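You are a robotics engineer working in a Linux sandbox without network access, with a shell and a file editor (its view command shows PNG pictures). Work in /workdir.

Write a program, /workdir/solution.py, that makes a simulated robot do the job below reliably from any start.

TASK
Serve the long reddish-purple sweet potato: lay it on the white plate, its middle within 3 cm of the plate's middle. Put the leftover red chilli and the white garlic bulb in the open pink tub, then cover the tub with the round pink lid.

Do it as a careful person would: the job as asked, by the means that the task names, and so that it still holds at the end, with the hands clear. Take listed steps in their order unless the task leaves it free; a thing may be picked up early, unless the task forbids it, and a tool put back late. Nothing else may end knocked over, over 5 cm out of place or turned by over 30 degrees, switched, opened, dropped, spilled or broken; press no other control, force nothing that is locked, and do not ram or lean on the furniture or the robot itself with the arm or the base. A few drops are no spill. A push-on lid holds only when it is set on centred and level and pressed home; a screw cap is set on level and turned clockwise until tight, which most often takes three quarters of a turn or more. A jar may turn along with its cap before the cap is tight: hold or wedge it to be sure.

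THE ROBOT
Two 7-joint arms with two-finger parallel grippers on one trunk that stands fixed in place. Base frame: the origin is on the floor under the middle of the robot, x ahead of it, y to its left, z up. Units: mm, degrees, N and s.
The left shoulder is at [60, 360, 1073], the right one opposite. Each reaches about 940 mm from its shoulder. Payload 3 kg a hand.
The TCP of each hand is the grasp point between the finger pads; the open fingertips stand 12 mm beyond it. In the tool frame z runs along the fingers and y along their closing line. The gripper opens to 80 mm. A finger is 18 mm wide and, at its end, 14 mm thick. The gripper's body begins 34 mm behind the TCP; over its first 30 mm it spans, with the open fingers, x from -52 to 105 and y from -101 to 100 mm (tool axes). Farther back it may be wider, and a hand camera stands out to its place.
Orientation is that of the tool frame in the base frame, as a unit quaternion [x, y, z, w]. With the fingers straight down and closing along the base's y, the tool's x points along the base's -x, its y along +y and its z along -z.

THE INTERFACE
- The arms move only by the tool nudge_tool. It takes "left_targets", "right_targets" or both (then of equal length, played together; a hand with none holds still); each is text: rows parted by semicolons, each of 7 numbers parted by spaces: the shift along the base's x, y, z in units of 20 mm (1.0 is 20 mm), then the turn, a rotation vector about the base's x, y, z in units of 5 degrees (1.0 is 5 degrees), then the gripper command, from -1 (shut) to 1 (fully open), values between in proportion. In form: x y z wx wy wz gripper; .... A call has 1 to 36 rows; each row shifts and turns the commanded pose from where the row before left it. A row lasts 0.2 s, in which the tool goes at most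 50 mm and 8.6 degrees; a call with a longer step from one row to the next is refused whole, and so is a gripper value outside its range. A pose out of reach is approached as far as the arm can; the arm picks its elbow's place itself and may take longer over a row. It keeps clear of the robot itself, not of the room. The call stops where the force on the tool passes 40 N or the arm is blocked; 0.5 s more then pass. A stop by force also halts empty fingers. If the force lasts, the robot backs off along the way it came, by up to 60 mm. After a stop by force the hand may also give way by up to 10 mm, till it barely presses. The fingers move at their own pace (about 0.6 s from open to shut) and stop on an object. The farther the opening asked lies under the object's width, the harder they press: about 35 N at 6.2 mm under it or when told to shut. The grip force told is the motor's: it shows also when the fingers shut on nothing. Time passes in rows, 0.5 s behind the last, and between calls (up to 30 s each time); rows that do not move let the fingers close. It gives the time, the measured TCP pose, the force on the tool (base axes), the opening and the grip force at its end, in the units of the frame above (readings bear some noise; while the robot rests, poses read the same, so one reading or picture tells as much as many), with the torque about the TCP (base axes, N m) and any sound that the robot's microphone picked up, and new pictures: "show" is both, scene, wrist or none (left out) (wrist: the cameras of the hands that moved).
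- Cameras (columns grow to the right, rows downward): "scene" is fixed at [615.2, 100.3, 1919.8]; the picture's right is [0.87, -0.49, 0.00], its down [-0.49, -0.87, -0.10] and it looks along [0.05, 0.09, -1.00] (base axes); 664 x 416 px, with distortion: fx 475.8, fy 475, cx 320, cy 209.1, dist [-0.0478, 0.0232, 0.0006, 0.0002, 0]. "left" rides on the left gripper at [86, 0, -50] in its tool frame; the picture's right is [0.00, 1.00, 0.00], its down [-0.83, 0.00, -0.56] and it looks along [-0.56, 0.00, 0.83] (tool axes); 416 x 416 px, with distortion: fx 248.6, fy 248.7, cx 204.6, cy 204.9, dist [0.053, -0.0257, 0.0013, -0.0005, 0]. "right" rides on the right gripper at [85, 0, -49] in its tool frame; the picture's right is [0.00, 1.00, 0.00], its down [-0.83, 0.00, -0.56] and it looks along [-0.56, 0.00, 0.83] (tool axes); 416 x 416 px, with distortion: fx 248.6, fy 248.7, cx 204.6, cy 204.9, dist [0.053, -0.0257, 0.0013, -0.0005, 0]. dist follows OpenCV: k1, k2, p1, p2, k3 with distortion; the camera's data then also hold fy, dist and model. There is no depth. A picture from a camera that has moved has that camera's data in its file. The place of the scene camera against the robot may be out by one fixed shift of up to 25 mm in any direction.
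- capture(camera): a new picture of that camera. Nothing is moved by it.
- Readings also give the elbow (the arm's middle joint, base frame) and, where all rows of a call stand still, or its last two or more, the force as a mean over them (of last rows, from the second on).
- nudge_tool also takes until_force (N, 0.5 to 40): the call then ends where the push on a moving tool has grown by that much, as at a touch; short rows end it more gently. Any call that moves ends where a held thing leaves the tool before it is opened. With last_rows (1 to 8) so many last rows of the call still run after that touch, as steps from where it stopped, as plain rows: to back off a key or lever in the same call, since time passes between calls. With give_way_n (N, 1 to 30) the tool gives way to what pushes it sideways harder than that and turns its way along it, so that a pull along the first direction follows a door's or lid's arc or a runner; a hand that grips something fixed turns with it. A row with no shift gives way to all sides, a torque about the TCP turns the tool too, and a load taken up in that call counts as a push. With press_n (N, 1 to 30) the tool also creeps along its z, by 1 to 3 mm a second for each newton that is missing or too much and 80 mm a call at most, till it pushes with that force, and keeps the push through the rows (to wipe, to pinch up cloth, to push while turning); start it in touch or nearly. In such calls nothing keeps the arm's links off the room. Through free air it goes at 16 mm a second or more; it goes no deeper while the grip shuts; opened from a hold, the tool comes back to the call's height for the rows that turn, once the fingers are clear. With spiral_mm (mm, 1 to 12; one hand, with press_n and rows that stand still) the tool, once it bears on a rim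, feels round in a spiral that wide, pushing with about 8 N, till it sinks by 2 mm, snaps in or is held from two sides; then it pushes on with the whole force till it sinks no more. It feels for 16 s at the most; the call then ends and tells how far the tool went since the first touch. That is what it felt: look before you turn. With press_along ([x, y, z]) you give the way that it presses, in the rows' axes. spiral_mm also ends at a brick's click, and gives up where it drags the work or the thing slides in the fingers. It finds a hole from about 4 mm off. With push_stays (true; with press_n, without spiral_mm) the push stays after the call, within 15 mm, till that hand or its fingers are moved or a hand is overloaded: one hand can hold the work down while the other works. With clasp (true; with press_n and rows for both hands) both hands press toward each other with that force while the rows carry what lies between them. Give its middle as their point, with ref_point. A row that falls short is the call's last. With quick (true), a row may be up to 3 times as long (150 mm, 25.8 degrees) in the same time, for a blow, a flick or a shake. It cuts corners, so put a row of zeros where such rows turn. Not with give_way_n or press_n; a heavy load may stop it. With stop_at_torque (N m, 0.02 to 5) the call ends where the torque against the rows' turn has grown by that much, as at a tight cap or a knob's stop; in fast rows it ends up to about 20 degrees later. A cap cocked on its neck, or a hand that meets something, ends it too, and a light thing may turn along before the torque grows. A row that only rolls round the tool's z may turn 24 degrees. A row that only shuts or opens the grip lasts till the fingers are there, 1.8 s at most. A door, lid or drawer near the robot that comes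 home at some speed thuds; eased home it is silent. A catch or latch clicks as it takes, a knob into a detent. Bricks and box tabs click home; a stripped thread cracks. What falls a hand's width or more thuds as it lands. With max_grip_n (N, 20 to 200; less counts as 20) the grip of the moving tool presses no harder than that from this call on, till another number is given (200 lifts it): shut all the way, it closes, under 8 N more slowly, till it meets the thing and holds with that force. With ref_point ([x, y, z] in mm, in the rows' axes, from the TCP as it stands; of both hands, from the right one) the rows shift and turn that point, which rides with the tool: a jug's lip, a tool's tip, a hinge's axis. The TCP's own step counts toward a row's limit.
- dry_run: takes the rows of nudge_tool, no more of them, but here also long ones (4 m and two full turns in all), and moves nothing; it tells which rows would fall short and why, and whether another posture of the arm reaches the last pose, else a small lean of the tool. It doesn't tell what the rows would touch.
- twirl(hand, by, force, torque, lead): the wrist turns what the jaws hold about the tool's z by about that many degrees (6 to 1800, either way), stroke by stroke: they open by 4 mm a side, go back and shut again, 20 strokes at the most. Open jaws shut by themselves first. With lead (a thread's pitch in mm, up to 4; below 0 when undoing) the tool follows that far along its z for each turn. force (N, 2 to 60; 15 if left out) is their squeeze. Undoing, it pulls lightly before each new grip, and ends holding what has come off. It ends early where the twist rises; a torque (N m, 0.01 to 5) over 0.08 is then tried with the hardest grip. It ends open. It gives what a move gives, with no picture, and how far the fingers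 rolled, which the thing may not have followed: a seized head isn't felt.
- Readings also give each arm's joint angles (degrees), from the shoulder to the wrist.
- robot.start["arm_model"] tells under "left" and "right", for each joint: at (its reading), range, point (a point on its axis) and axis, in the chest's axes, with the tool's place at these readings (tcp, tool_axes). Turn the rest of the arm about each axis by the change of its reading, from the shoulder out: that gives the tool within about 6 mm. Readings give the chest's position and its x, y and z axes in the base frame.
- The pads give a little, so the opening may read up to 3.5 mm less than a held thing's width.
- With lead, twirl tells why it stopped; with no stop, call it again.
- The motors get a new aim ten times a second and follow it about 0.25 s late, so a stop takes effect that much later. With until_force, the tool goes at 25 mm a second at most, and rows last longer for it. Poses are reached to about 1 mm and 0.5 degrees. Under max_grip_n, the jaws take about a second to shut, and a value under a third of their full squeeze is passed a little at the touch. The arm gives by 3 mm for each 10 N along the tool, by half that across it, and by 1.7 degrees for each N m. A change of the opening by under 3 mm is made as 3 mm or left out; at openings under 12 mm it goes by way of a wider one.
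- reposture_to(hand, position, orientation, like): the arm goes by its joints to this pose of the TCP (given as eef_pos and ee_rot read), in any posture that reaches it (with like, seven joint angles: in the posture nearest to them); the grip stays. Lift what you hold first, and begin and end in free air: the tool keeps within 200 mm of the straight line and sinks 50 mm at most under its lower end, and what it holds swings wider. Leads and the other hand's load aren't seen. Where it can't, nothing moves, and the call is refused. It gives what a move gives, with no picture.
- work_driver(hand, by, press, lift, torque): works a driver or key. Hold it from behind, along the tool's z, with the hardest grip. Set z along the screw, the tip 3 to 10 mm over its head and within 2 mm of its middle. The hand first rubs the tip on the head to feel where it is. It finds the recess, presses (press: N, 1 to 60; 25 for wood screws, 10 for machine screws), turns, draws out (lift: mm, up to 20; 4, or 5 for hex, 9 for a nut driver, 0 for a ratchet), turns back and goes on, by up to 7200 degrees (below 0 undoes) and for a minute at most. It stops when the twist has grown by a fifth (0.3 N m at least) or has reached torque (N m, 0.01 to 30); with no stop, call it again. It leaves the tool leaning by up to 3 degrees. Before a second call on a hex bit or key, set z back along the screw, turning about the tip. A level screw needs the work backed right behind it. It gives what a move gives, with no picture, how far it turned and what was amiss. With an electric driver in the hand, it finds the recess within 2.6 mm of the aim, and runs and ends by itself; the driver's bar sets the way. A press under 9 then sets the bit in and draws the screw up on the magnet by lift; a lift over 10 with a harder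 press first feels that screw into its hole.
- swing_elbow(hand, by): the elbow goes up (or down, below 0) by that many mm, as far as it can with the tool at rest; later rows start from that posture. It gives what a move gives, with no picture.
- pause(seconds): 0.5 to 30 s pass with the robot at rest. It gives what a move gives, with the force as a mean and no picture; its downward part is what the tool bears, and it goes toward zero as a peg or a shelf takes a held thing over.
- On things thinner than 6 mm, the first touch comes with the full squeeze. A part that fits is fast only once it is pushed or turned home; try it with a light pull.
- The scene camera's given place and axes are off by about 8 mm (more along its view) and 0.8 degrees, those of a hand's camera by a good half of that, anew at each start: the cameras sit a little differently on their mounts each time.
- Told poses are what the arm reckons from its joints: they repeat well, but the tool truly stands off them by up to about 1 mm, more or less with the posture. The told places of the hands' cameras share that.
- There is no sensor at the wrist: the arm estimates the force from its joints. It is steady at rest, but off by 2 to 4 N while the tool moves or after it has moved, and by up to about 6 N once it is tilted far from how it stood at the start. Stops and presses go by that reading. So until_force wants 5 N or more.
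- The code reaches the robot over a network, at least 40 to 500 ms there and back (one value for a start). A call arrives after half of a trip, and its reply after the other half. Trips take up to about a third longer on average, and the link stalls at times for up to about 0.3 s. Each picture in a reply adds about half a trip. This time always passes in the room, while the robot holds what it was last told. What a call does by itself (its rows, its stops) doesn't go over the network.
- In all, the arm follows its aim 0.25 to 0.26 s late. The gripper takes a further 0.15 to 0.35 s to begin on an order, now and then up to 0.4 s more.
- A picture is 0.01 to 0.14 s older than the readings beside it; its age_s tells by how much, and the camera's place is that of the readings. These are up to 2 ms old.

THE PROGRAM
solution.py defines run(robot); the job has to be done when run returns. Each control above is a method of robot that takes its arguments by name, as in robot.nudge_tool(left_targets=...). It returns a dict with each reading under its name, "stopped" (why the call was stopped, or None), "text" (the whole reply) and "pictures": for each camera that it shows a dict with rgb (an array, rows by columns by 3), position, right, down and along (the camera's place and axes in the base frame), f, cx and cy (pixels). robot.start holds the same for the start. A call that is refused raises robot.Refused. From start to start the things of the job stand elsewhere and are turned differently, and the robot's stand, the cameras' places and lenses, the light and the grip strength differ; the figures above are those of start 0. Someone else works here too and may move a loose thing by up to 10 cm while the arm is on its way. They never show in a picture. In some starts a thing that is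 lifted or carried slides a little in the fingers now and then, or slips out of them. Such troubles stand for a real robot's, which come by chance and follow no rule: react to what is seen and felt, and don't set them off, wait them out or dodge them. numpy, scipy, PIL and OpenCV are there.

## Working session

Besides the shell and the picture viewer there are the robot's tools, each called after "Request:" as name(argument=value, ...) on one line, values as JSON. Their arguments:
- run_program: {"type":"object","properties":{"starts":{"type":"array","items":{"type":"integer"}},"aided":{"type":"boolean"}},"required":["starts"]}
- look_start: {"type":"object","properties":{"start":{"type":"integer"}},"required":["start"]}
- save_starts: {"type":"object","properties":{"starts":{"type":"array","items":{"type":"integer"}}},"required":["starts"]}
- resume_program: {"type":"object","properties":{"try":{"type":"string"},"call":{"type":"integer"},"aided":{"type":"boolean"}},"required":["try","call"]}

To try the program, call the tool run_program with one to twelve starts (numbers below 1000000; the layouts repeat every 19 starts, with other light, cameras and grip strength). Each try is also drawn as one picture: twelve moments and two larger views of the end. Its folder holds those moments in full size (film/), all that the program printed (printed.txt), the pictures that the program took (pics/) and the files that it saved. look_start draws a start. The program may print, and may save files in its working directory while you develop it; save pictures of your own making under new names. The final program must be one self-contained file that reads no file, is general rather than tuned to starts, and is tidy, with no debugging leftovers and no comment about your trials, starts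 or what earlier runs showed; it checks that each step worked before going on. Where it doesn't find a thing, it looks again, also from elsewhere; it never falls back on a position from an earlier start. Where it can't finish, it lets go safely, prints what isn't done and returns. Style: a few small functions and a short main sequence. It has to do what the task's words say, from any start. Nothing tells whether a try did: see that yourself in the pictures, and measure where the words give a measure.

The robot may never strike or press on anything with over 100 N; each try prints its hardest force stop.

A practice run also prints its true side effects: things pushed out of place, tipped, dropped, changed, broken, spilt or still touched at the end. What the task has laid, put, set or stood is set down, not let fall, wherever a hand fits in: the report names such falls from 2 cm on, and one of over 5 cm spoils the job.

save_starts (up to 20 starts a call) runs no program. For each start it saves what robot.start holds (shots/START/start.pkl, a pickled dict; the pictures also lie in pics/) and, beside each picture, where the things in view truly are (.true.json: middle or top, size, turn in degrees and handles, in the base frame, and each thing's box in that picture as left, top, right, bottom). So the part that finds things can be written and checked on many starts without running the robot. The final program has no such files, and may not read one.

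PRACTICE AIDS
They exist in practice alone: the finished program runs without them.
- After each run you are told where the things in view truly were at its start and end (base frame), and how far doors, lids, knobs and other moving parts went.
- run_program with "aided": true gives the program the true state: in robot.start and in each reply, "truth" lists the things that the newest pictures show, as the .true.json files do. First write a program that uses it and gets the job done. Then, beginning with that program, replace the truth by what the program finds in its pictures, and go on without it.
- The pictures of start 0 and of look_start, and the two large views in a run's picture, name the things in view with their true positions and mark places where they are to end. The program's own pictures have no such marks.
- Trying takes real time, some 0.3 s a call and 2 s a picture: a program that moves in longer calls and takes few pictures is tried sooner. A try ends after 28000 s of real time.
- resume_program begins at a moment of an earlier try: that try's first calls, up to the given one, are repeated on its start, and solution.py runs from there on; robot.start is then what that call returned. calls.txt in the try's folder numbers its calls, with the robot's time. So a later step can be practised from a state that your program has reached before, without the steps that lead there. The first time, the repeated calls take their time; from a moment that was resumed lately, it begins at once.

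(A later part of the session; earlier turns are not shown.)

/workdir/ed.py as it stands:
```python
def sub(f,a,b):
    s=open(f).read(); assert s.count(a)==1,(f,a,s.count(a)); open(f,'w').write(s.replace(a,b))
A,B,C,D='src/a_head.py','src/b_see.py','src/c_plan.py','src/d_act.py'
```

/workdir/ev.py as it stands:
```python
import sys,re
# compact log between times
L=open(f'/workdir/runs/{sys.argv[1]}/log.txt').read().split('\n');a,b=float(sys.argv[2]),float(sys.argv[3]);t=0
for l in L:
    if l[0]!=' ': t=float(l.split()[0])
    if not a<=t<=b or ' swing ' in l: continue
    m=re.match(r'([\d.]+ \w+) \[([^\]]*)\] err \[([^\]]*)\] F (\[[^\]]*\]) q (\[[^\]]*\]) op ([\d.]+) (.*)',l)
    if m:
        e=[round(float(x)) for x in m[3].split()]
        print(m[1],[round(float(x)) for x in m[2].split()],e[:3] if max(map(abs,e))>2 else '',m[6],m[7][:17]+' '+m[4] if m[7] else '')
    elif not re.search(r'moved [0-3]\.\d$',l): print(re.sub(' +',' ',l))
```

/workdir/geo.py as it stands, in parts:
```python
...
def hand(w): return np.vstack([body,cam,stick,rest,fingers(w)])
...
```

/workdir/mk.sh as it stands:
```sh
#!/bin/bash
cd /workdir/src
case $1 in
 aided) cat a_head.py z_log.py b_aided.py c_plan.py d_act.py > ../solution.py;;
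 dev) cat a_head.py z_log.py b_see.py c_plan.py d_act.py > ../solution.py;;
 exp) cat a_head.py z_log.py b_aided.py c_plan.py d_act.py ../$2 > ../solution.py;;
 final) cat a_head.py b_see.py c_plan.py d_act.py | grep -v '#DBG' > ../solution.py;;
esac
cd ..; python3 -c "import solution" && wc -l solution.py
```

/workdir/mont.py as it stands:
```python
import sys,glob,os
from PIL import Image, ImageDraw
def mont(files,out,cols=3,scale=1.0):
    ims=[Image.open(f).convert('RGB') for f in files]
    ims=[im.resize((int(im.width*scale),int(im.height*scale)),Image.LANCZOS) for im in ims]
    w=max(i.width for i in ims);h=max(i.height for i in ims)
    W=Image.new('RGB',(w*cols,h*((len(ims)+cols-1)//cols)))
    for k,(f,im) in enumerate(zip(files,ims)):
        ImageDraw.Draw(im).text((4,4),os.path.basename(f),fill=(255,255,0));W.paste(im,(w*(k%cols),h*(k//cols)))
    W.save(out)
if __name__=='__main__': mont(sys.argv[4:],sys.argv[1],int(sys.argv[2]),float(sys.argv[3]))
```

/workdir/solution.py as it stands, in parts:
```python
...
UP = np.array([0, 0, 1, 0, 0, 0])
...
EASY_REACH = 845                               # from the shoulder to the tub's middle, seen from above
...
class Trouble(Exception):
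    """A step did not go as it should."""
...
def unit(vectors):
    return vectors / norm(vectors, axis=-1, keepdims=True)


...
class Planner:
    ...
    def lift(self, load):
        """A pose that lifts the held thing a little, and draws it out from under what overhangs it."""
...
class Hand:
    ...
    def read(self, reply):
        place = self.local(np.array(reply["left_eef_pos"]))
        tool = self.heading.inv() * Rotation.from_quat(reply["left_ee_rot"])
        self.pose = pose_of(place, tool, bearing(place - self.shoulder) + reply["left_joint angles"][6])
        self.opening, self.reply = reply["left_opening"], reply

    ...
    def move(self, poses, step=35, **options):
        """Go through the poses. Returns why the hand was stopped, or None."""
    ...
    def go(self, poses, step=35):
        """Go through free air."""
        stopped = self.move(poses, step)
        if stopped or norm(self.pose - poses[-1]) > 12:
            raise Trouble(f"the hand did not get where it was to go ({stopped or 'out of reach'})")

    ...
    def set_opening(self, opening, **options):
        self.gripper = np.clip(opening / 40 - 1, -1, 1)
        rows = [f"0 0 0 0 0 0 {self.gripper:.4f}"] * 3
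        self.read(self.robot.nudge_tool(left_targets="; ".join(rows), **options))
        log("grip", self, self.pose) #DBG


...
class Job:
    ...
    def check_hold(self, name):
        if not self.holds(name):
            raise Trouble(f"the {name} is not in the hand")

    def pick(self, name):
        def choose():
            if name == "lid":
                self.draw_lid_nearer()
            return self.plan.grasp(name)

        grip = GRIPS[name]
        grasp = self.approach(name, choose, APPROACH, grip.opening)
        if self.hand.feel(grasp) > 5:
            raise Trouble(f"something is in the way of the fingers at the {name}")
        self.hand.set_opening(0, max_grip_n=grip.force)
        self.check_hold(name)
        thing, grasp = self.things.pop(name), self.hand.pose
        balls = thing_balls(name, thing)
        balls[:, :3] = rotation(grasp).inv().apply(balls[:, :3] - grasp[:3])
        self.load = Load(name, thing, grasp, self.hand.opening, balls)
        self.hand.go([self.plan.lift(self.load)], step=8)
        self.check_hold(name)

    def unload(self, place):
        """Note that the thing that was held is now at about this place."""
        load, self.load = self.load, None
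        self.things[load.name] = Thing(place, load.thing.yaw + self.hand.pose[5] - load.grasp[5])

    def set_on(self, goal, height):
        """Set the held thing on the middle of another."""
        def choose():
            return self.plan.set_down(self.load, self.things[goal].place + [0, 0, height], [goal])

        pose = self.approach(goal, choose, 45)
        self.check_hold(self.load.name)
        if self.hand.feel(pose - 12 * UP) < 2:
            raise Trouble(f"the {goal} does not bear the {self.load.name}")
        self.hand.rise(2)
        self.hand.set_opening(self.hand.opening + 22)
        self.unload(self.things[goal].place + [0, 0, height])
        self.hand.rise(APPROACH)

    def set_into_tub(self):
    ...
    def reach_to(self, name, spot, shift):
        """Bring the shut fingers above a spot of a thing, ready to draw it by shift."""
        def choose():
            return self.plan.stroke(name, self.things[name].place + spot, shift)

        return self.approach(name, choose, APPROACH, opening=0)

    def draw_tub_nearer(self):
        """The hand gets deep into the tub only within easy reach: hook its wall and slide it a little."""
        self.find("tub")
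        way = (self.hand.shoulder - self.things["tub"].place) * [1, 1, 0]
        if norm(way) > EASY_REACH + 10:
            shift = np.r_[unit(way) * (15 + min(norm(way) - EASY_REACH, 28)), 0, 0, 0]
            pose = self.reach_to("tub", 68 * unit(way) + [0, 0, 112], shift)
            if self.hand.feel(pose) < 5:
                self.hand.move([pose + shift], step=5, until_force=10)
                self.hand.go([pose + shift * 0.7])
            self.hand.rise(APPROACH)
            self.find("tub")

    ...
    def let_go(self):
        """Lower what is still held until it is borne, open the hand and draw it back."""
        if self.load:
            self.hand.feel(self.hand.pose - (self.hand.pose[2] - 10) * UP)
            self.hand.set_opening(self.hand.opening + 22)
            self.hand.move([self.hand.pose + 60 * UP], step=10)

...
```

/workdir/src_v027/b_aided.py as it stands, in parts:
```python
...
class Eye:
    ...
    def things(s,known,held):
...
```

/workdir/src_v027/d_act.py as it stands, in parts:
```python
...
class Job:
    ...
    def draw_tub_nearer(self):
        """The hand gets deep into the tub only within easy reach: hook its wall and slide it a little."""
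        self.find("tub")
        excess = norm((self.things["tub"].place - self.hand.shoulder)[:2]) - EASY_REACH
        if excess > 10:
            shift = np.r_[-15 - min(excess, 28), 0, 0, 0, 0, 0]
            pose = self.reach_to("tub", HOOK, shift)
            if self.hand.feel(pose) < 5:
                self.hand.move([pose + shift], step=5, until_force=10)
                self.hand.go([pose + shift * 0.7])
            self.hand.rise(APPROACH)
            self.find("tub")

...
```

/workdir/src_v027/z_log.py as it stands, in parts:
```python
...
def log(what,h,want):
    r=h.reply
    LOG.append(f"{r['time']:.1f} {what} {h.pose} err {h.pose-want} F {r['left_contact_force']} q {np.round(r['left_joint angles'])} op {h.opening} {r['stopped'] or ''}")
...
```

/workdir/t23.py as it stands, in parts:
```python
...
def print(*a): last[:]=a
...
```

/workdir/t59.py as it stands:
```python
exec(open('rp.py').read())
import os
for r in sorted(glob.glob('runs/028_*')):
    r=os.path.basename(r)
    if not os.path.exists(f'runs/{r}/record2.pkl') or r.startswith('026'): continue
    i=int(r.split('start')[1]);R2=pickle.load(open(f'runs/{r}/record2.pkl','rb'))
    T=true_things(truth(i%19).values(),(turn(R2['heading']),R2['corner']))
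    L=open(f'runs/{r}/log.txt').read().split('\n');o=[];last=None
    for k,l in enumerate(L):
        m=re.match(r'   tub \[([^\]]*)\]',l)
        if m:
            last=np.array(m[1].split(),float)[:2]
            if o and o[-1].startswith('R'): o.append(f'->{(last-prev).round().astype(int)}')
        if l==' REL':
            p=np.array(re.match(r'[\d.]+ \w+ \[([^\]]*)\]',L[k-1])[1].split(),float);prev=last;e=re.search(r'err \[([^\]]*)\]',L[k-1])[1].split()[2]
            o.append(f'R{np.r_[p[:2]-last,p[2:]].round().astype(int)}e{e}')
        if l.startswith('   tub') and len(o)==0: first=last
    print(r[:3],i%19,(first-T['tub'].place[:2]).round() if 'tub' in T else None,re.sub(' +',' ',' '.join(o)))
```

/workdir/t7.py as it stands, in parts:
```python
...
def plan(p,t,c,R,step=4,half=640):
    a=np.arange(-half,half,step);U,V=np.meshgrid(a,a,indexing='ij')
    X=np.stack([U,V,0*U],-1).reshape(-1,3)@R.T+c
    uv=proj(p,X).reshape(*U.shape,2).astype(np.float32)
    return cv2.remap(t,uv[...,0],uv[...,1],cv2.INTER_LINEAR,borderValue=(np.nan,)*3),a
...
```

Request:
run_program(starts=[66,67,68,69,70,71,72,73,74,75,76,77])

```text
start 66: the program ran to its end; ended at 305 s after 152 calls; force stops 0; side effects: garlic was let fall 3 cm into its place; picture: runs/029_start66/film.png
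truly, at the start (base frame, mm): sweet potato middle [667.0, 402.0, 880.0], turned 1.0 degrees; plate middle [660.0, 80.0, 871.0], turned -90.0 degrees; chilli middle [583.0, 314.0, 867.0], turned 127.0 degrees; washing tub middle [880.0, 55.0, 923.0], turned -90.0 degrees; garlic middle [780.0, 383.0, 882.0], turned -163.0 degrees; tub lid middle [960.0, 265.0, 882.0], turned -90.0 degrees; sieve middle [927.0, 375.0, 1182.0], turned -90.0 degrees
truly, at the end (base frame, mm): sweet potato middle [660.0, 81.0, 884.0], turned 15.0 degrees; plate middle [660.0, 80.0, 871.0], turned -90.0 degrees; washing tub middle [858.0, 70.0, 923.0], turned -90.0 degrees; tub lid middle [859.0, 69.0, 1008.0], turned -95.0 degrees; mug middle [750.0, 263.0, 910.0], turned 60.0 degrees; chopping board middle [925.0, -91.0, 1090.0], turned 180.0 degrees; sieve middle [927.0, 375.0, 1182.0], turned -90.0 degrees
truly, parts that move: right sink door turns from 0 (shut) to 95 (open) degrees: 0 at the start, 0 to 0 on the way, 0 at the end; corner cupboard door turns from 0 (shut) to 95 (open) degrees: 0 at the start, 0 to 0 on the way, 0 at the end
Trying again: the chilli is not in the hand.
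REL chilli z 62 short 0.6 low 9 mean 34
REL garlic z 59 short -0.8 low 33 mean 33

start 67: the program ran to its end; ended at 259 s after 131 calls; force stops 0; side effects: garlic was let fall 2 cm into its place; picture: runs/029_start67/film.png
truly, at the start (base frame, mm): sweet potato middle [589.0, 394.0, 880.0], turned 1.0 degrees; plate middle [560.0, 80.0, 871.0], turned -90.0 degrees; chilli middle [502.0, 287.0, 867.0], turned -90.0 degrees; washing tub middle [780.0, 55.0, 923.0], turned -90.0 degrees; garlic middle [725.0, 403.0, 882.0], turned 1.0 degrees; tub lid middle [860.0, 265.0, 882.0], turned -90.0 degrees; mug middle [650.0, 263.0, 910.0], turned 60.0 degrees; sieve middle [827.0, 375.0, 1182.0], turned -90.0 degrees
truly, at the end (base frame, mm): sweet potato middle [560.0, 80.0, 884.0], turned 14.0 degrees; plate middle [560.0, 80.0, 871.0], turned -90.0 degrees; washing tub middle [783.0, 60.0, 923.0], turned -91.0 degrees; tub lid middle [782.0, 61.0, 1008.0], turned -126.0 degrees; mug middle [650.0, 263.0, 910.0], turned 60.0 degrees; fridge freezer door middle [508.0, -568.0, 1265.0], turned to 0.0 degrees (shut 0.0, open 112.0); chopping board middle [825.0, -91.0, 1090.0], turned 180.0 degrees; sieve middle [827.0, 375.0, 1182.0], turned -90.0 degrees
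truly, parts that move: right sink door turns from 0 (shut) to 95 (open) degrees: 0 at the start, 0 to 0 on the way, 0 at the end; corner cupboard door turns from 0 (shut) to 95 (open) degrees: 0 at the start, 0 to 0 on the way, 0 at the end; fridge freezer door turns from 0 (shut) to 112 (open) degrees: 0 at the start, 0 to 0 on the way, 0 at the end
REL chilli z 62 short 0.2 low 11 mean 34
unconfirmed tub
REL garlic z 54 short -1.0 low 27 mean 27

start 68: the program ran to its end; ended at 276 s after 129 calls; force stops 0; side effects: none; picture: runs/029_start68/film.png
truly, at the start (base frame, mm): sweet potato middle [552.0, 482.0, 880.0], turned 1.0 degrees; plate middle [560.0, 180.0, 871.0], turned -90.0 degrees; chilli middle [521.0, 350.0, 867.0], turned 39.0 degrees; washing tub middle [780.0, 155.0, 923.0], turned -90.0 degrees; garlic middle [655.0, 495.0, 882.0], turned -22.0 degrees; tub lid middle [860.0, 365.0, 882.0], turned -90.0 degrees; sieve middle [827.0, 475.0, 1182.0], turned -90.0 degrees; mug middle [650.0, 363.0, 910.0], turned 60.0 degrees
truly, at the end (base frame, mm): sweet potato middle [561.0, 182.0, 884.0], turned 15.0 degrees; plate middle [560.0, 180.0, 871.0], turned -90.0 degrees; washing tub middle [783.0, 157.0, 923.0], turned -89.0 degrees; tub lid middle [778.0, 161.0, 1008.0], turned -126.0 degrees; mug middle [650.0, 363.0, 910.0], turned 60.0 degrees; fridge freezer door middle [508.0, -468.0, 1265.0], turned to 0.0 degrees (shut 0.0, open 112.0); chopping board middle [825.0, 9.0, 1090.0], turned 180.0 degrees; sieve middle [827.0, 475.0, 1182.0], turned -90.0 degrees
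truly, parts that move: fridge freezer door turns from 0 (shut) to 112 (open) degrees: 0 at the start, 0 to 0 on the way, 0 at the end; right sink door turns from 0 (shut) to 95 (open) degrees: 0 at the start, 0 to 0 on the way, 0 at the end; corner cupboard door turns from 0 (shut) to 95 (open) degrees: 0 at the start, 0 to 0 on the way, 0 at the end
REL chilli z 61 short 0.5 low 7 mean 32
REL garlic z 57 short 2.0 low 31 mean 31

start 69: the program ran to its end; ended at 266 s after 135 calls; force stops 0; side effects: chilli was let fall 4 cm into its place; picture: runs/029_start69/film.png
truly, at the start (base frame, mm): sweet potato middle [138.0, 693.0, 880.0], turned 46.0 degrees; plate middle [410.0, 523.0, 871.0], turned -45.0 degrees; chilli middle [216.0, 657.0, 867.0], turned 81.0 degrees; washing tub middle [583.0, 661.0, 923.0], turned -45.0 degrees; garlic middle [266.0, 823.0, 882.0], turned 134.0 degrees; tub lid middle [491.0, 866.0, 882.0], turned -45.0 degrees; fridge freezer door middle [832.0, 28.0, 1265.0], turned to 0.0 degrees (shut 0.0, open 112.0); sieve middle [390.0, 920.0, 1182.0], turned -45.0 degrees
truly, at the end (base frame, mm): sweet potato middle [416.0, 530.0, 884.0], turned 49.0 degrees; plate middle [410.0, 523.0, 871.0], turned -45.0 degrees; washing tub middle [584.0, 661.0, 923.0], turned -45.0 degrees; tub lid middle [585.0, 660.0, 1008.0], turned -70.0 degrees; mug middle [344.0, 717.0, 910.0], turned 105.0 degrees; chopping board middle [718.0, 590.0, 1090.0], turned -135.0 degrees; sieve middle [390.0, 920.0, 1182.0], turned -45.0 degrees
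truly, parts that move: fridge freezer door turns from 0 (shut) to 112 (open) degrees: 0 at the start, 0 to 0 on the way, 0 at the end; right sink door turns from 0 (shut) to 95 (open) degrees: 0 at the start, 0 to 0 on the way, 0 at the end; corner cupboard door turns from 0 (shut) to 95 (open) degrees: 0 at the start, 0 to 0 on the way, 0 at the end
REL chilli z 58 short 1.4 low 16 mean 34
unconfirmed tub
REL garlic z 58 short 3.2 low 33 mean 33

start 70: the program ran to its end; ended at 338 s after 162 calls; force stops 0; side effects: none; picture: runs/029_start70/film.png
truly, at the start (base frame, mm): sweet potato middle [575.0, 383.0, 880.0], turned 1.0 degrees; plate middle [610.0, 80.0, 871.0], turned -90.0 degrees; chilli middle [582.0, 260.0, 867.0], turned -71.0 degrees; washing tub middle [830.0, 55.0, 923.0], turned -90.0 degrees; garlic middle [723.0, 382.0, 882.0], turned 137.0 degrees; tub lid middle [910.0, 265.0, 882.0], turned -90.0 degrees; sieve middle [877.0, 375.0, 1182.0], turned -90.0 degrees; mug middle [700.0, 263.0, 910.0], turned 60.0 degrees
truly, at the end (base frame, mm): sweet potato middle [611.0, 80.0, 884.0], turned 18.0 degrees; plate middle [610.0, 80.0, 871.0], turned -90.0 degrees; washing tub middle [833.0, 57.0, 923.0], turned -90.0 degrees; tub lid middle [829.0, 63.0, 1008.0], turned -114.0 degrees; mug middle [700.0, 263.0, 910.0], turned 60.0 degrees; chopping board middle [875.0, -91.0, 1090.0], turned 180.0 degrees; sieve middle [877.0, 375.0, 1182.0], turned -90.0 degrees; fridge freezer door middle [558.0, -568.0, 1265.0], turned to 0.0 degrees (shut 0.0, open 112.0)
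truly, parts that move: right sink door turns from 0 (shut) to 95 (open) degrees: 0 at the start, 0 to 0 on the way, 0 at the end; corner cupboard door turns from 0 (shut) to 95 (open) degrees: 0 at the start, 0 to 0 on the way, 0 at the end; fridge freezer door turns from 0 (shut) to 112 (open) degrees: 0 at the start, 0 to 0 on the way, 0 at the end
REL chilli z 63 short 1.8 low 11 mean 35
REL garlic z 58 short 3.3 low 33 mean 33
Trying again: the hand did not get where it was to go (stopped in row 1 (left hand): the held thing left the tool; the commanded pose is now the measured one).

start 71: the program ran to its end; ended at 295 s after 147 calls; force stops 0; side effects: garlic was let fall 3 cm into its place; picture: runs/029_start71/film.png
truly, at the start (base frame, mm): sweet potato middle [613.0, 497.0, 880.0], turned 1.0 degrees; plate middle [560.0, 180.0, 871.0], turned -90.0 degrees; chilli middle [522.0, 409.0, 867.0], turned 87.0 degrees; washing tub middle [780.0, 155.0, 923.0], turned -90.0 degrees; garlic middle [725.0, 503.0, 882.0], turned 1.0 degrees; tub lid middle [860.0, 365.0, 882.0], turned -90.0 degrees; mug middle [650.0, 363.0, 910.0], turned 60.0 degrees; sieve middle [827.0, 475.0, 1182.0], turned -90.0 degrees
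truly, at the end (base frame, mm): sweet potato middle [558.0, 179.0, 884.0], turned 8.0 degrees; plate middle [560.0, 180.0, 871.0], turned -90.0 degrees; washing tub middle [784.0, 158.0, 923.0], turned -90.0 degrees; tub lid middle [784.0, 157.0, 1008.0], turned -90.0 degrees; mug middle [650.0, 363.0, 910.0], turned 60.0 degrees; fridge freezer door middle [508.0, -468.0, 1265.0], turned to 0.0 degrees (shut 0.0, open 112.0); chopping board middle [825.0, 9.0, 1090.0], turned 180.0 degrees; sieve middle [827.0, 475.0, 1182.0], turned -90.0 degrees
truly, parts that move: fridge freezer door turns from 0 (shut) to 112 (open) degrees: 0 at the start, 0 to 0 on the way, 0 at the end; right sink door turns from 0 (shut) to 95 (open) degrees: 0 at the start, 0 to 0 on the way, 0 at the end; corner cupboard door turns from 0 (shut) to 95 (open) degrees: 0 at the start, 0 to 0 on the way, 0 at the end
REL chilli z 60 short -0.1 low 9 mean 33
REL garlic z 53 short -1.5 low 28 mean 28
Trying again: the lid is not in the hand.

start 72: the program ran to its end; ended at 266 s after 125 calls; force stops 0; side effects: chilli was let fall 4 cm into its place; picture: runs/029_start72/film.png
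truly, at the start (base frame, mm): sweet potato middle [187.0, 756.0, 880.0], turned 46.0 degrees; plate middle [410.0, 523.0, 871.0], turned -45.0 degrees; chilli middle [187.0, 659.0, 867.0], turned 51.0 degrees; washing tub middle [583.0, 661.0, 923.0], turned -45.0 degrees; garlic middle [298.0, 868.0, 882.0], turned 46.0 degrees; tub lid middle [491.0, 866.0, 882.0], turned -45.0 degrees; fridge freezer door middle [832.0, 28.0, 1265.0], turned to 0.0 degrees (shut 0.0, open 112.0); sieve middle [390.0, 920.0, 1182.0], turned -45.0 degrees
truly, at the end (base frame, mm): sweet potato middle [410.0, 523.0, 884.0], turned 61.0 degrees; plate middle [410.0, 523.0, 871.0], turned -45.0 degrees; washing tub middle [580.0, 663.0, 923.0], turned -47.0 degrees; tub lid middle [580.0, 662.0, 1008.0], turned -69.0 degrees; mug middle [344.0, 717.0, 910.0], turned 105.0 degrees; chopping board middle [718.0, 590.0, 1090.0], turned -135.0 degrees; sieve middle [390.0, 920.0, 1182.0], turned -45.0 degrees
truly, parts that move: fridge freezer door turns from 0 (shut) to 112 (open) degrees: 0 at the start, 0 to 0 on the way, 0 at the end; right sink door turns from 0 (shut) to 95 (open) degrees: 0 at the start, 0 to 0 on the way, 0 at the end; corner cupboard door turns from 0 (shut) to 95 (open) degrees: 0 at the start, 0 to 0 on the way, 0 at the end
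unconfirmed plate
REL chilli z 60 short -0.7 low 8 mean 32
REL garlic z 55 short 0.1 low 30 mean 30

start 73: the program ran to its end; ended at 276 s after 133 calls; force stops 0; side effects: garlic was let fall 3 cm into its place; picture: runs/029_start73/film.png
truly, at the start (base frame, mm): sweet potato middle [603.0, 386.0, 880.0], turned 1.0 degrees; plate middle [560.0, 80.0, 871.0], turned -90.0 degrees; chilli middle [540.0, 267.0, 867.0], turned 116.0 degrees; washing tub middle [780.0, 55.0, 923.0], turned -90.0 degrees; garlic middle [724.0, 403.0, 882.0], turned 1.0 degrees; tub lid middle [860.0, 265.0, 882.0], turned -90.0 degrees; sieve middle [826.0, 375.0, 1182.0], turned -90.0 degrees; chopping board middle [825.0, -91.0, 1090.0], turned 180.0 degrees
truly, at the end (base frame, mm): sweet potato middle [559.0, 79.0, 884.0], turned 1.0 degrees; plate middle [560.0, 80.0, 871.0], turned -90.0 degrees; washing tub middle [783.0, 58.0, 923.0], turned -90.0 degrees; tub lid middle [784.0, 57.0, 1008.0], turned -113.0 degrees; mug middle [650.0, 263.0, 910.0], turned 60.0 degrees; fridge freezer door middle [508.0, -568.0, 1265.0], turned to 0.0 degrees (shut 0.0, open 112.0); chopping board middle [825.0, -91.0, 1090.0], turned 180.0 degrees; sieve middle [826.0, 375.0, 1182.0], turned -90.0 degrees
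truly, parts that move: right sink door turns from 0 (shut) to 95 (open) degrees: 0 at the start, 0 to 0 on the way, 0 at the end; corner cupboard door turns from 0 (shut) to 95 (open) degrees: 0 at the start, 0 to 0 on the way, 0 at the end; fridge freezer door turns from 0 (shut) to 112 (open) degrees: 0 at the start, 0 to 0 on the way, 0 at the end
REL chilli z 60 short -0.8 low 7 mean 31
unconfirmed tub
REL garlic z 54 short -0.7 low 29 mean 29

start 74: the program ran to its end; ended at 276 s after 128 calls; force stops 0; side effects: chilli was let fall 2 cm into its place; garlic was let fall 3 cm into its place; picture: runs/029_start74/film.png
truly, at the start (base frame, mm): sweet potato middle [587.0, 373.0, 880.0], turned 1.0 degrees; plate middle [610.0, 80.0, 871.0], turned -90.0 degrees; chilli middle [548.0, 226.0, 867.0], turned 23.0 degrees; washing tub middle [830.0, 55.0, 923.0], turned -90.0 degrees; garlic middle [716.0, 372.0, 882.0], turned -176.0 degrees; tub lid middle [910.0, 265.0, 882.0], turned -90.0 degrees; sieve middle [877.0, 375.0, 1182.0], turned -90.0 degrees; mug middle [700.0, 263.0, 910.0], turned 60.0 degrees
truly, at the end (base frame, mm): sweet potato middle [609.0, 83.0, 884.0], turned 16.0 degrees; plate middle [610.0, 80.0, 871.0], turned -90.0 degrees; washing tub middle [831.0, 55.0, 923.0], turned -89.0 degrees; tub lid middle [831.0, 56.0, 1008.0], turned -114.0 degrees; mug middle [700.0, 263.0, 910.0], turned 60.0 degrees; chopping board middle [875.0, -91.0, 1090.0], turned 180.0 degrees; fridge freezer door middle [558.0, -568.0, 1265.0], turned to 0.0 degrees (shut 0.0, open 112.0); sieve middle [877.0, 375.0, 1182.0], turned -90.0 degrees
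truly, parts that move: fridge freezer door turns from 0 (shut) to 112 (open) degrees: 0 at the start, 0 to 0 on the way, 0 at the end; right sink door turns from 0 (shut) to 95 (open) degrees: 0 at the start, 0 to 0 on the way, 0 at the end; corner cupboard door turns from 0 (shut) to 95 (open) degrees: 0 at the start, 0 to 0 on the way, 0 at the end
REL chilli z 61 short -0.4 low 8 mean 32
REL garlic z 61 short 1.2 low 36 mean 36

start 75: the program ran to its end; ended at 289 s after 136 calls; force stops 0; side effects: chilli was let fall 2 cm into its place; garlic was let fall 3 cm into its place; picture: runs/029_start75/film.png
truly, at the start (base frame, mm): sweet potato middle [684.0, 389.0, 880.0], turned 1.0 degrees; plate middle [660.0, 80.0, 871.0], turned -90.0 degrees; chilli middle [610.0, 294.0, 867.0], turned 78.0 degrees; washing tub middle [880.0, 55.0, 923.0], turned -90.0 degrees; garlic middle [824.0, 403.0, 882.0], turned 1.0 degrees; tub lid middle [960.0, 265.0, 882.0], turned -90.0 degrees
truly, at the end (base frame, mm): sweet potato middle [661.0, 79.0, 884.0], turned 16.0 degrees; plate middle [660.0, 80.0, 871.0], turned -90.0 degrees; washing tub middle [851.0, 56.0, 923.0], turned -87.0 degrees; tub lid middle [855.0, 68.0, 1008.0], turned -95.0 degrees; mug middle [750.0, 263.0, 910.0], turned 60.0 degrees; chopping board middle [925.0, -91.0, 1090.0], turned -180.0 degrees; sieve middle [926.0, 375.0, 1182.0], turned -90.0 degrees
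truly, parts that move: right sink door turns from 0 (shut) to 95 (open) degrees: 0 at the start, 0 to 0 on the way, 0 at the end; corner cupboard door turns from 0 (shut) to 95 (open) degrees: 0 at the start, 0 to 0 on the way, 0 at the end
REL chilli z 66 short 0.5 low 9 mean 35
REL garlic z 59 short 1.6 low 33 mean 33

start 76: the program ran to its end; ended at 292 s after 133 calls; force stops 0; side effects: chilli was let fall 4 cm into its place; picture: runs/029_start76/film.png
truly, at the start (base frame, mm): sweet potato middle [593.0, 380.0, 880.0], turned 1.0 degrees; plate middle [651.0, 63.0, 871.0], turned -97.0 degrees; chilli middle [578.0, 252.0, 867.0], turned 104.0 degrees; washing tub middle [880.0, 55.0, 923.0], turned -90.0 degrees; garlic middle [780.0, 385.0, 882.0], turned 17.0 degrees; tub lid middle [960.0, 265.0, 882.0], turned -90.0 degrees; sieve middle [926.0, 375.0, 1182.0], turned -90.0 degrees; mug middle [750.0, 263.0, 910.0], turned 60.0 degrees
truly, at the end (base frame, mm): sweet potato middle [651.0, 63.0, 884.0], turned 14.0 degrees; plate middle [651.0, 63.0, 871.0], turned -97.0 degrees; washing tub middle [858.0, 67.0, 923.0], turned -90.0 degrees; tub lid middle [859.0, 66.0, 1008.0], turned -102.0 degrees; mug middle [750.0, 263.0, 910.0], turned 60.0 degrees; chopping board middle [925.0, -91.0, 1090.0], turned -180.0 degrees
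truly, parts that move: right sink door turns from 0 (shut) to 95 (open) degrees: 0 at the start, 0 to 0 on the way, 0 at the end; corner cupboard door turns from 0 (shut) to 95 (open) degrees: 0 at the start, 0 to 0 on the way, 0 at the end
REL chilli z 63 short 0.4 low 9 mean 34
REL garlic z 60 short -0.8 low 35 mean 35

start 77: the program ran to its end; ended at 308 s after 135 calls; force stops 0; side effects: chilli was let fall 2 cm into its place; picture: runs/029_start77/film.png
truly, at the start (base frame, mm): sweet potato middle [636.0, 387.0, 880.0], turned 1.0 degrees; plate middle [660.0, 80.0, 871.0], turned -90.0 degrees; chilli middle [589.0, 257.0, 867.0], turned 63.0 degrees; washing tub middle [880.0, 55.0, 923.0], turned -90.0 degrees; garlic middle [783.0, 396.0, 882.0], turned -133.0 degrees; tub lid middle [960.0, 265.0, 882.0], turned -90.0 degrees
truly, at the end (base frame, mm): sweet potato middle [660.0, 80.0, 884.0], turned 18.0 degrees; plate middle [660.0, 80.0, 871.0], turned -90.0 degrees; washing tub middle [858.0, 74.0, 923.0], turned -90.0 degrees; tub lid middle [861.0, 74.0, 1008.0], turned -94.0 degrees; mug middle [750.0, 263.0, 910.0], turned 60.0 degrees; chopping board middle [925.0, -91.0, 1090.0], turned -180.0 degrees; sieve middle [926.0, 375.0, 1182.0], turned -90.0 degrees
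truly, parts that move: right sink door turns from 0 (shut) to 95 (open) degrees: 0 at the start, 0 to 0 on the way, 0 at the end; corner cupboard door turns from 0 (shut) to 95 (open) degrees: 0 at the start, 0 to 0 on the way, 0 at the end
REL chilli z 61 short 1.8 low 14 mean 34
REL garlic z 59 short -0.6 low 33 mean 33
```

```bash
cd /workdir && grep -n "   tub\|REL\|   lid\|PIC" runs/029_start75/log.txt | tail -28 | tr '\n' ';'; echo; python3 ev.py 029_start75 135 290 | grep -v ROUTE; sed -i 's/028/029/' t59.py; python3 t59.py;  python3 mont.py m.png 4 0.75 $(ls runs/029_start75/pics/*.png | tail -9 | head -8)
```

```text
42:   tub [337.1 159.    0. ] 0 moved 1.5;43:   lid [416.3 370.4   0. ] 0 moved 0.6;45:   lid [415.5 369.6   0. ] 0 moved 1.1;54: PIC 6 left;63: PIC 7 left;73: PIC 8 left;80: PIC 9 left;82:   tub [336.5 158.7   0. ] -0 moved 0.7;87: PIC 10 left;97: PIC 11 left;99:   tub [310.9 171.3   0. ] -0 moved 28.5;106: PIC 12 left;117: PIC 13 left;121: REL;129: PIC 14 left;130:   tub [310.6 172.4   0. ] -0 moved 1.2;131:   lid [414.9 368.4   0. ] 0 moved 1.3;138: PIC 15 left;153: PIC 16 left;157: REL;171: PIC 17 left;172:   tub [311.6 174.3   0. ] -0 moved 2.1;173:   lid [415.3 368.4   0. ] 0 moved 0.5;181: PIC 18 left;182:   lid [416.9 368.7   0. ] 0 moved 1.5;200: PIC 19 left;202:   lid [311.9 173.  126. ] 0 moved 1.3;206: PIC 20 left;
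136.2 move [353, 145, 200, 31, -15, -156]  12.4 
 PIC 13 left
138.3 move [353, 145, 201, 31, -15, -156]  12.4 
144.9 move [353, 145, 66, 31, -16, -155] [0, 0, 3] 12.4 stopped in row 28 [1.0, 0.5, 1.2]
145.8 move [353, 145, 66, 31, -16, -155]  12.4 
 REL
147.4 grip [354, 145, 66, 31, -16, -155]  20.5 
149.1 grip [353, 145, 66, 31, -16, -155]  5.0 
152.7 move [352, 145, 197, 31, -15, -156] [0, 0, -3] 5.0 
154.7 move [233, 195, 258, 33, -7, -188]  5.0 
157.7 grip [233, 195, 257, 33, -7, -188]  79.9 
 PIC 14 left
 potato [116.1 182.9 0. ] 14 moved 4.7
 chilli [346.7 152.1 0. ] 51 moved 40.5
160.7 grip [233, 195, 257, 33, -7, -188]  72.0 
165.7 move [282, 505, 92, 0, 0, -156]  72.0 
 PIC 15 left
167.8 move [284, 507, 90, 0, 0, -156]  72.0 
171.3 move [284, 507, 21, 0, 0, -156]  72.0 
173.5 grip [284, 507, 21, 0, 0, -156]  49.9 
174.8 move [283, 494, 40, 0, 0, -156]  49.9 
181.2 move [241, 488, 131, 17, 0, -90]  49.9 
184.6 move [273, 385, 160, 22, -4, -29]  49.9 
188.2 move [316, 269, 184, 26, -10, 31]  49.9 
191.6 move [356, 165, 193, 30, -14, 86]  49.9 
 PIC 16 left
193.7 move [357, 166, 192, 30, -14, 87]  49.9 
200.3 move [358, 166, 59, 30, -14, 87] [1, 1, 4] 49.9 stopped in row 28 [-0.5, -1.5, -1.4]
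201.5 move [357, 166, 59, 30, -14, 87] [0, 1, 4] 49.9 stopped in row 1  [1.0, -0.1, -1.0]
 REL
203.1 grip [357, 165, 59, 30, -14, 87]  57.8 
204.8 grip [357, 165, 59, 30, -14, 87]  41.8 
208.3 move [357, 166, 191, 30, -14, 87]  41.8 
211.0 move [325, 173, 208, 30, -12, 18]  41.8 
215.0 move [293, 182, 223, 31, -11, -50]  41.8 
218.6 move [261, 189, 239, 32, -9, -120]  41.8 
222.2 move [229, 198, 256, 33, -8, -188]  41.8 
224.8 grip [229, 199, 256, 33, -8, -188]  79.7 
 PIC 17 left
 chilli [328. 166.7 0. ] 103 moved 22.8
 garlic [368.1 176.4 0. ] -0 moved 57.7
228.4 grip [229, 199, 256, 33, -8, -188]  47.9 
233.6 move [415, 368, 111, 35, -8, -188]  47.9 
 PIC 18 left
236.1 move [416, 368, 112, 35, -8, -188]  47.9 
239.7 move [417, 368, 41, 35, -8, -188]  47.7 
241.4 grip [416, 369, 41, 35, -8, -188]  22.7 
242.9 move [419, 383, 61, 35, -8, -188]  20.7 
269.0 move [311, 175, 212, 34, -11, -193]  20.3 
270.8 move [311, 175, 211, 35, -11, -193]  20.3 
273.1 move [311, 175, 182, 34, -12, -193] [0, 0, 27] 20.3 stopped in row 8  [-0.5, -0.6, -2.0]
274.3 move [311, 175, 182, 34, -11, -193] [0, 0, 27] 20.5 stopped in row 3  [1.2, -0.6, -1.9]
275.2 move [311, 175, 183, 34, -12, -193]  20.5 
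276.8 grip [311, 175, 184, 34, -12, -193]  42.7 
278.5 move [311, 174, 254, 34, -12, -193]  42.7 
282.6 move [225, 200, 378, 34, -8, -189]  42.7 
285.5 grip [225, 200, 378, 34, -8, -189]  79.6 
 PIC 19 left
288.2 move [36, 216, 254, 33, -11, -193]  79.6 
 PIC 20 left
029 9 [-24.  13.] R[ 39 -25 62 28 -21 90]e2.6 ->[2 2] R[ 40 24 59 33 8 -228]e1.2 ->[1 1]
029 10 [-1. -1.] R[ 46 1 62 33 0 -233]e2.2 ->[1 3] R[ 31 33 54 26 16 -228]e1. ->[2 3]
029 11 [ 2. -0.] R[ 43 15 61 33 9 -219]e2.5 ->[-2 3] R[ 28 37 57 25 19 -222]e4. ->[1 2]
029 12 [ 2. -1.] R[ 21 42 58 22 25 -200]e3.4 ->[-1 0] R[ 24 40 58 22 21 -216]e5.2 ->[ 1 -1]
029 13 [1. 0.] R[ 39 -25 63 27 -20 90]e3.8 ->[3 0] R[ 46 -2 58 30 -10 83]e5.3 ->[0 3]
029 14 [-1. -0.] R[ 40 -22 60 28 -19 91]e1.9 ->[4 1] R[ 31 34 53 27 16 -228]e0.5 ->[0 2]
029 15 [ 0. -2.] R[ 35 29 60 27 21 -197]e1.3 ->[0 1] R[ 34 30 55 28 13 -234]e2.1 ->[-1 3]
029 16 [ 0. -1.] R[ 40 -23 60 29 -19 90]e1.2 ->[2 1] R[ 30 35 54 26 18 -225]e1.3 ->[1 2]
029 17 [ 0. -1.] R[ 39 -24 61 28 -20 91]e1.6 ->[2 1] R[ 28 -38 61 26 -22 -158]e3.2 ->[-1 0]
029 18 [-26.  12.] R[ 42 -26 66 31 -16 -155]e2.5 ->[0 1] R[ 46 -7 59 30 -14 87]e3.6 ->[1 2]
029 0 [-24.  13.] R[ 38 -25 63 28 -21 92]e2.4 ->[2 1] R[ 25 -40 60 26 -21 -150]e1.2 ->[ 0 -2]
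029 1 [-24.  15.] R[ 46 -11 60 30 -16 89]e3.8 ->[3 2] R[ 37 25 59 32 9 -227]e1.4 ->[0 2]
```

View /workdir/m.png

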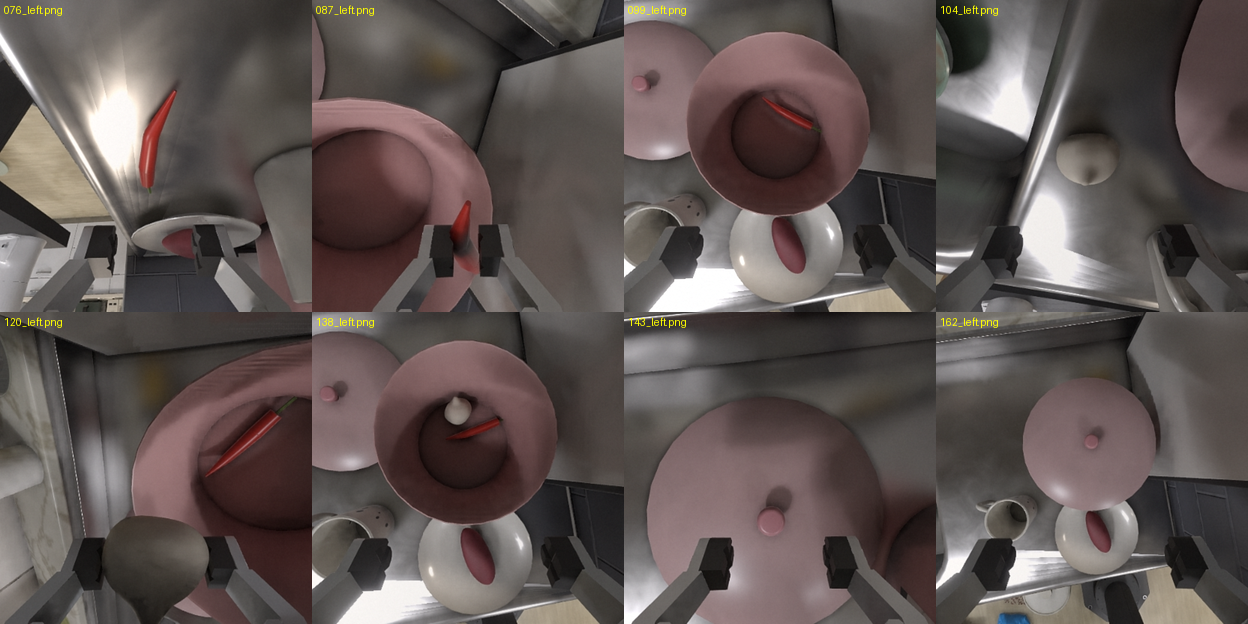

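```bash
cd /workdir && grep -A12 "^241.4" runs/029_start75/log.txt | cut -c1-210; ls runs/029_start75/film; for r in runs/02[89]_*; do echo $r $(grep -h ROUTE $r/log.txt | grep ", 21[0-9].0, [0-9.]*, [-0-9.]*, [-0-9.]*\]\]" | tail -1 | sed 's/\.0//g'); done
```

```text
241.4 grip [ 416.4  368.7   40.9   35.3   -8.1 -187.7] err [0. 0. 0. 0. 0. 0.] F [-0.1, -0.5, -1.2] q [   3.   72.    6.   42.   -1.   31. -184.] op 22.7 
242.9 move [ 419.1  382.9   60.6   35.1   -8.4 -187.6] err [-0.1 -0.3 -0.3 -0.1 -0.3  0.1] F [1.0, 0.7, -3.9] q [   2.   70.    7.   42.   -0.   32. -185.] op 20.7 
 ROUTE [[342.0, 392.0, 200.0, 49.0, 4.0, -193.0], [317.0, 263.0, 229.0, 35.0, -8.0, -188.0], [311.0, 174.0, 212.0, 34.0, -11.0, -193.0]]
269.0 move [ 311.3  174.6  212.    34.1  -11.  -193. ] err [ 0.2  0.2  0.1 -0.3  0.3  0.1] F [-1.0, 0.5, -3.3] q [  20.   40.   -0.   72.   -3.   32. -171.] op 20.3 
269.9 swing [ 311.3  174.8  211.6   34.1  -11.  -193. ] err [ 0.2  0.4 -0.3 -0.3  0.3  0.1] F [-1.1, 0.8, -3.5] q [  20.   40.   -0.   72.   -2.   31. -171.] op 20.3 
270.8 move [ 311.2  174.6  210.8   34.7  -11.3 -192.9] err [ 0.1  0.2 -1.1  0.3  0.   0.1] F [-0.3, 0.2, -4.0] q [  20.   40.   -0.   73.   -2.   30. -171.] op 20.3 
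273.1 move [ 311.4  174.8  181.8   34.2  -11.5 -192.9] err [ 0.3  0.4 26.9 -0.2 -0.1  0.2] F [-0.5, -0.6, -2.0] q [  21.   42.   -2.   74.   -1.   28. -172.] op 20.3 stopped in row 8 (left hand): the force on t
274.3 move [ 311.   174.8  181.6   34.2  -11.3 -192.8] err [-0.1  0.4 26.7 -0.1  0.   0.3] F [1.2, -0.6, -1.9] q [  21.   42.   -1.   75.   -1.   28. -171.] op 20.5 stopped in row 3 (left hand): the force on th
275.2 move [ 311.2  174.7  183.4   34.2  -11.5 -192.9] err [ 0.2 -0.1 -0.2 -0.  -0.1 -0.1] F [0.9, -1.4, -4.7] q [  21.   42.   -1.   74.   -1.   28. -171.] op 20.5 
276.8 grip [ 311.2  174.7  183.5   34.2  -11.5 -192.9] err [0. 0. 0. 0. 0. 0.] F [0.5, -1.6, -3.8] q [  21.   42.   -1.   74.   -1.   28. -171.] op 42.7 
278.5 move [ 310.9  174.2  253.7   34.2  -11.5 -192.9] err [-0.3 -0.5  0.2  0.   0.   0. ] F [-0.4, 0.6, -3.4] q [  20.   39.   -0.   69.   -2.   36. -171.] op 42.7 
 ROUTE [[268.0, 177.0, 247.0, 45.0, -12.0, -193.0], [225.0, 196.0, 351.0, 34.0, -9.0, -190.0], [225.0, 200.0, 378.0, 34.0, -8.0, -189.0]]
282.6 move [ 225.3  200.2  378.5   34.1   -7.6 -188.8] err [ 0.3  0.6  0.3 -0.1  0.2 -0.2] F [-1.1, -0.3, -2.8] q [  24.   18.   -3.   83.   -6.   45. -164.] op 42.7 
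00_0s.png
01_18s.png
02_37s.png
03_66s.png
04_82s.png
05_102s.png
06_117s.png
07_145s.png
08_171s.png
09_203s.png
10_241s.png
11_289s.png
runs/028_start56 ROUTE [[335, 384, 203, 40, 11, -187], [338, 198, 216, 33, -9, -195], [309, 158, 211, 30, -17, -210]]
runs/028_start57
runs/028_start58 ROUTE [[337, 386, 204, 45, 11, -187], [321, 247, 231, 35, -6, -190], [315, 158, 213, 34, -11, -198]]
runs/028_start59 ROUTE [[341, 386, 200, 47, 11, -186], [334, 242, 251, 34, -7, -191], [316, 154, 213, 34, -11, -197]]
runs/028_start60 ROUTE [[334, 388, 203, 43, 10, -188], [298, 237, 221, 34, -5, -190], [315, 160, 211, 33, -11, -199]]
runs/028_start61 ROUTE [[335, 409, 198, 40, 15, 23], [305, 249, 228, 26, 6, 30], [343, 163, 214, 28, -1, 15]]
runs/028_start62 ROUTE [[334, 404, 199, 34, 27, 33], [338, 229, 224, 25, 2, 7], [338, 164, 212, 27, -8, -13]]
runs/028_start63 ROUTE [[331, 409, 201, 40, 21, 24], [307, 250, 224, 27, 4, 11], [344, 162, 212, 29, -6, -10]]
runs/028_start64 ROUTE [[336, 388, 204, 44, 9, -188], [315, 205, 217, 33, -11, -200], [314, 157, 212, 31, -17, -211]]
runs/028_start65 ROUTE [[342, 397, 200, 38, 27, 30], [322, 229, 239, 25, 5, 12], [333, 160, 212, 27, -7, -12]]
runs/029_start66 ROUTE [[346, 391, 198, 49, 4, -192], [316, 255, 238, 35, -9, -189], [316, 173, 212, 34, -11, -192]]
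runs/029_start67 ROUTE [[321, 408, 204, 25, 27, 35], [332, 239, 216, 27, 5, 12], [343, 164, 211, 29, 0, 1]]
runs/029_start68 ROUTE [[332, 399, 196, 28, 28, 33], [302, 232, 239, 26, 6, 14], [340, 163, 213, 28, -1, -0]]
runs/029_start69 ROUTE [[339, 397, 202, 34, 29, 35], [276, 243, 234, 24, 13, 30], [340, 158, 212, 27, 6, 14]]
runs/029_start70 ROUTE [[333, 402, 202, 37, 25, 27], [321, 206, 230, 28, 11, 25], [339, 163, 212, 30, 5, 13]]
runs/029_start71 ROUTE [[348, 510, 154, 47, -15, -15], [261, 233, 233, 33, -6, -15], [344, 160, 212, 33, -6, -15]]
runs/029_start72 ROUTE [[333, 398, 201, 30, 26, 32], [313, 218, 219, 26, 8, 19], [338, 161, 212, 27, 5, 11]]
runs/029_start73 ROUTE [[336, 398, 203, 33, 30, 35], [339, 234, 222, 24, 12, 28], [342, 160, 211, 27, 6, 13]]
runs/029_start74 ROUTE [[337, 402, 199, 38, 25, 34], [320, 237, 228, 28, 4, 14], [340, 159, 211, 28, 4, 13]]
runs/029_start75 ROUTE [[342, 392, 200, 49, 4, -193], [317, 263, 229, 35, -8, -188], [311, 174, 212, 34, -11, -193]]
runs/029_start76 ROUTE [[331, 394, 201, 48, 4, -196], [312, 257, 230, 35, -10, -194], [317, 169, 212, 34, -12, -198]]
runs/029_start77 ROUTE [[345, 394, 198, 49, 4, -193], [315, 265, 232, 36, -9, -189], [315, 178, 212, 35, -11, -194]]
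```

```bash
cd /workdir && cat > t63.py <<'E'
import re,glob
for f in sorted(glob.glob('runs/02[0-9]_*/log.txt')):
    rows=[]
    for l in open(f):
        m=re.match(r'([\d.]+) (\w+) \[([^\]]*)\].* op ([\d.]+) (.*)',l)
        if m and m[2]!='swing': rows.append((float(m[1]),m[2],[float(x) for x in m[3].split()],float(m[4])))
    o=[]
    for k,(t,w,p,op) in enumerate(rows):
        if w=='grip' and k and 7<op<rows[k-1][3]-10 and rows[k-1][1]=='move' and p[2]<180 and rows[k-1][2][2]<180 and (p[2]<46 or p[2]>160):
            seq=[op];j=k+1
            while j<len(rows) and rows[j][1]=='move': seq.append(rows[j][3]);j+=1
            if max(seq)-min(seq)>0.7: o.append(f'{seq} z0 {p[2]:.0f} zend {rows[j-1][2][2]:.0f}')
    if o: print(f[5:16],o)
E
python3 t63.py
```

```text
020_start30 ['[12.5, 12.5, 11.2, 11.2, 11.2, 11.2] z0 14 zend 62', '[49.1, 49.1, 49.1, 48.6, 48.6, 47.8, 47.8] z0 22 zend 58']
021_start20 ['[12.0, 11.8, 10.3, 10.3, 10.3] z0 13 zend 66']
021_start25 ['[45.8, 45.8, 45.0, 45.0, 45.0, 45.0, 45.0] z0 20 zend 26']
021_start29 ['[22.7, 24.1, 0.0, 0.0, 0.0, 0.0, 0.0] z0 41 zend 234']
021_start31 ['[22.8, 22.8, 0.0, 0.0, 0.0, 0.0] z0 41 zend 239']
028_start61 ['[22.7, 0.0, 0.0, 0.0, 0.0, 0.0] z0 41 zend 233']
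029_start68 ['[49.3, 49.3, 49.3, 48.6, 48.6, 47.9, 47.9] z0 21 zend 57']
029_start70 ['[49.5, 49.5, 49.5, 48.4, 48.4, 48.4, 48.4, 48.4] z0 21 zend 58', '[22.6, 23.8, 0.0, 0.0, 0.0, 0.0, 0.0] z0 41 zend 234']
029_start75 ['[22.7, 20.7, 20.3, 20.3, 20.3, 20.5, 20.5] z0 41 zend 183']
029_start77 ['[12.2, 12.2, 11.6, 11.6, 10.9, 10.9, 10.9, 10.9] z0 14 zend 60']
```

```bash
cd /workdir && python3 - <<'E'
exec(open('ed.py').read())
sub(D,'''        way = (self.hand.shoulder - self.things["tub"].place) * [1, 1, 0]
        if norm(way) > EASY_REACH + 10:
            shift = np.r_[unit(way) * (15 + min(norm(way) - EASY_REACH, 28)), 0, 0, 0]
            pose = self.reach_to("tub", 68 * unit(way) + [0, 0, 112], shift)
''','''        excess = norm((self.things["tub"].place - self.hand.shoulder)[:2]) - EASY_REACH
        if excess > 10:
            way = np.array([-1, 0.08, 0])      # forward, and a little off the board
            shift = np.r_[way * (15 + min(excess, 28)), 0, 0, 0]
            pose = self.reach_to("tub", 68 * way + [0, 0, 112], shift)
''')
sub(D,'''        self.hand.go([self.plan.lift(self.load)], step=8)
        self.check_hold(name)
''','''        self.hand.go([self.plan.lift(self.load)], step=8)
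        self.check_hold(name)
        if name == "lid" and abs(self.hand.opening - self.load.opening) > 1:
            self.let_go()
            raise Trouble("the knob has slid in the fingers")
''')
sub(D,'''            self.hand.set_opening(self.hand.opening + 22)
            self.hand.move([self.hand.pose + 60 * UP], step=10)
''','''            self.hand.set_opening(self.hand.opening + 22)
            self.unload(self.hand.pose[:3] * [1, 1, 0])
            self.hand.move([self.hand.pose + 60 * UP], step=10)
''')
E
./mk.sh dev; sed -n '/def back_off/,/def deliver/p' solution.py
```

```text
1043 solution.py
    def back_off(self):
        """After a mishap: keep what is still held, else open the hand, and draw back."""
        if self.load and not self.holds(self.load.name):
            self.unload(self.hand.pose[:3] * [1, 1, 0])
        elif not self.load:
            self.hand.set_opening(self.hand.opening + 10)
        if self.hand.pose[2] < 110:
            self.hand.move([self.hand.pose + 60 * UP], step=10)

    def let_go(self):
        """Lower what is still held until it is borne, open the hand and draw it back."""
        if self.load:
            self.hand.feel(self.hand.pose - (self.hand.pose[2] - 10) * UP)
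            self.hand.set_opening(self.hand.opening + 22)
            self.unload(self.hand.pose[:3] * [1, 1, 0])
            self.hand.move([self.hand.pose + 60 * UP], step=10)

    def deliver(self, name):
```

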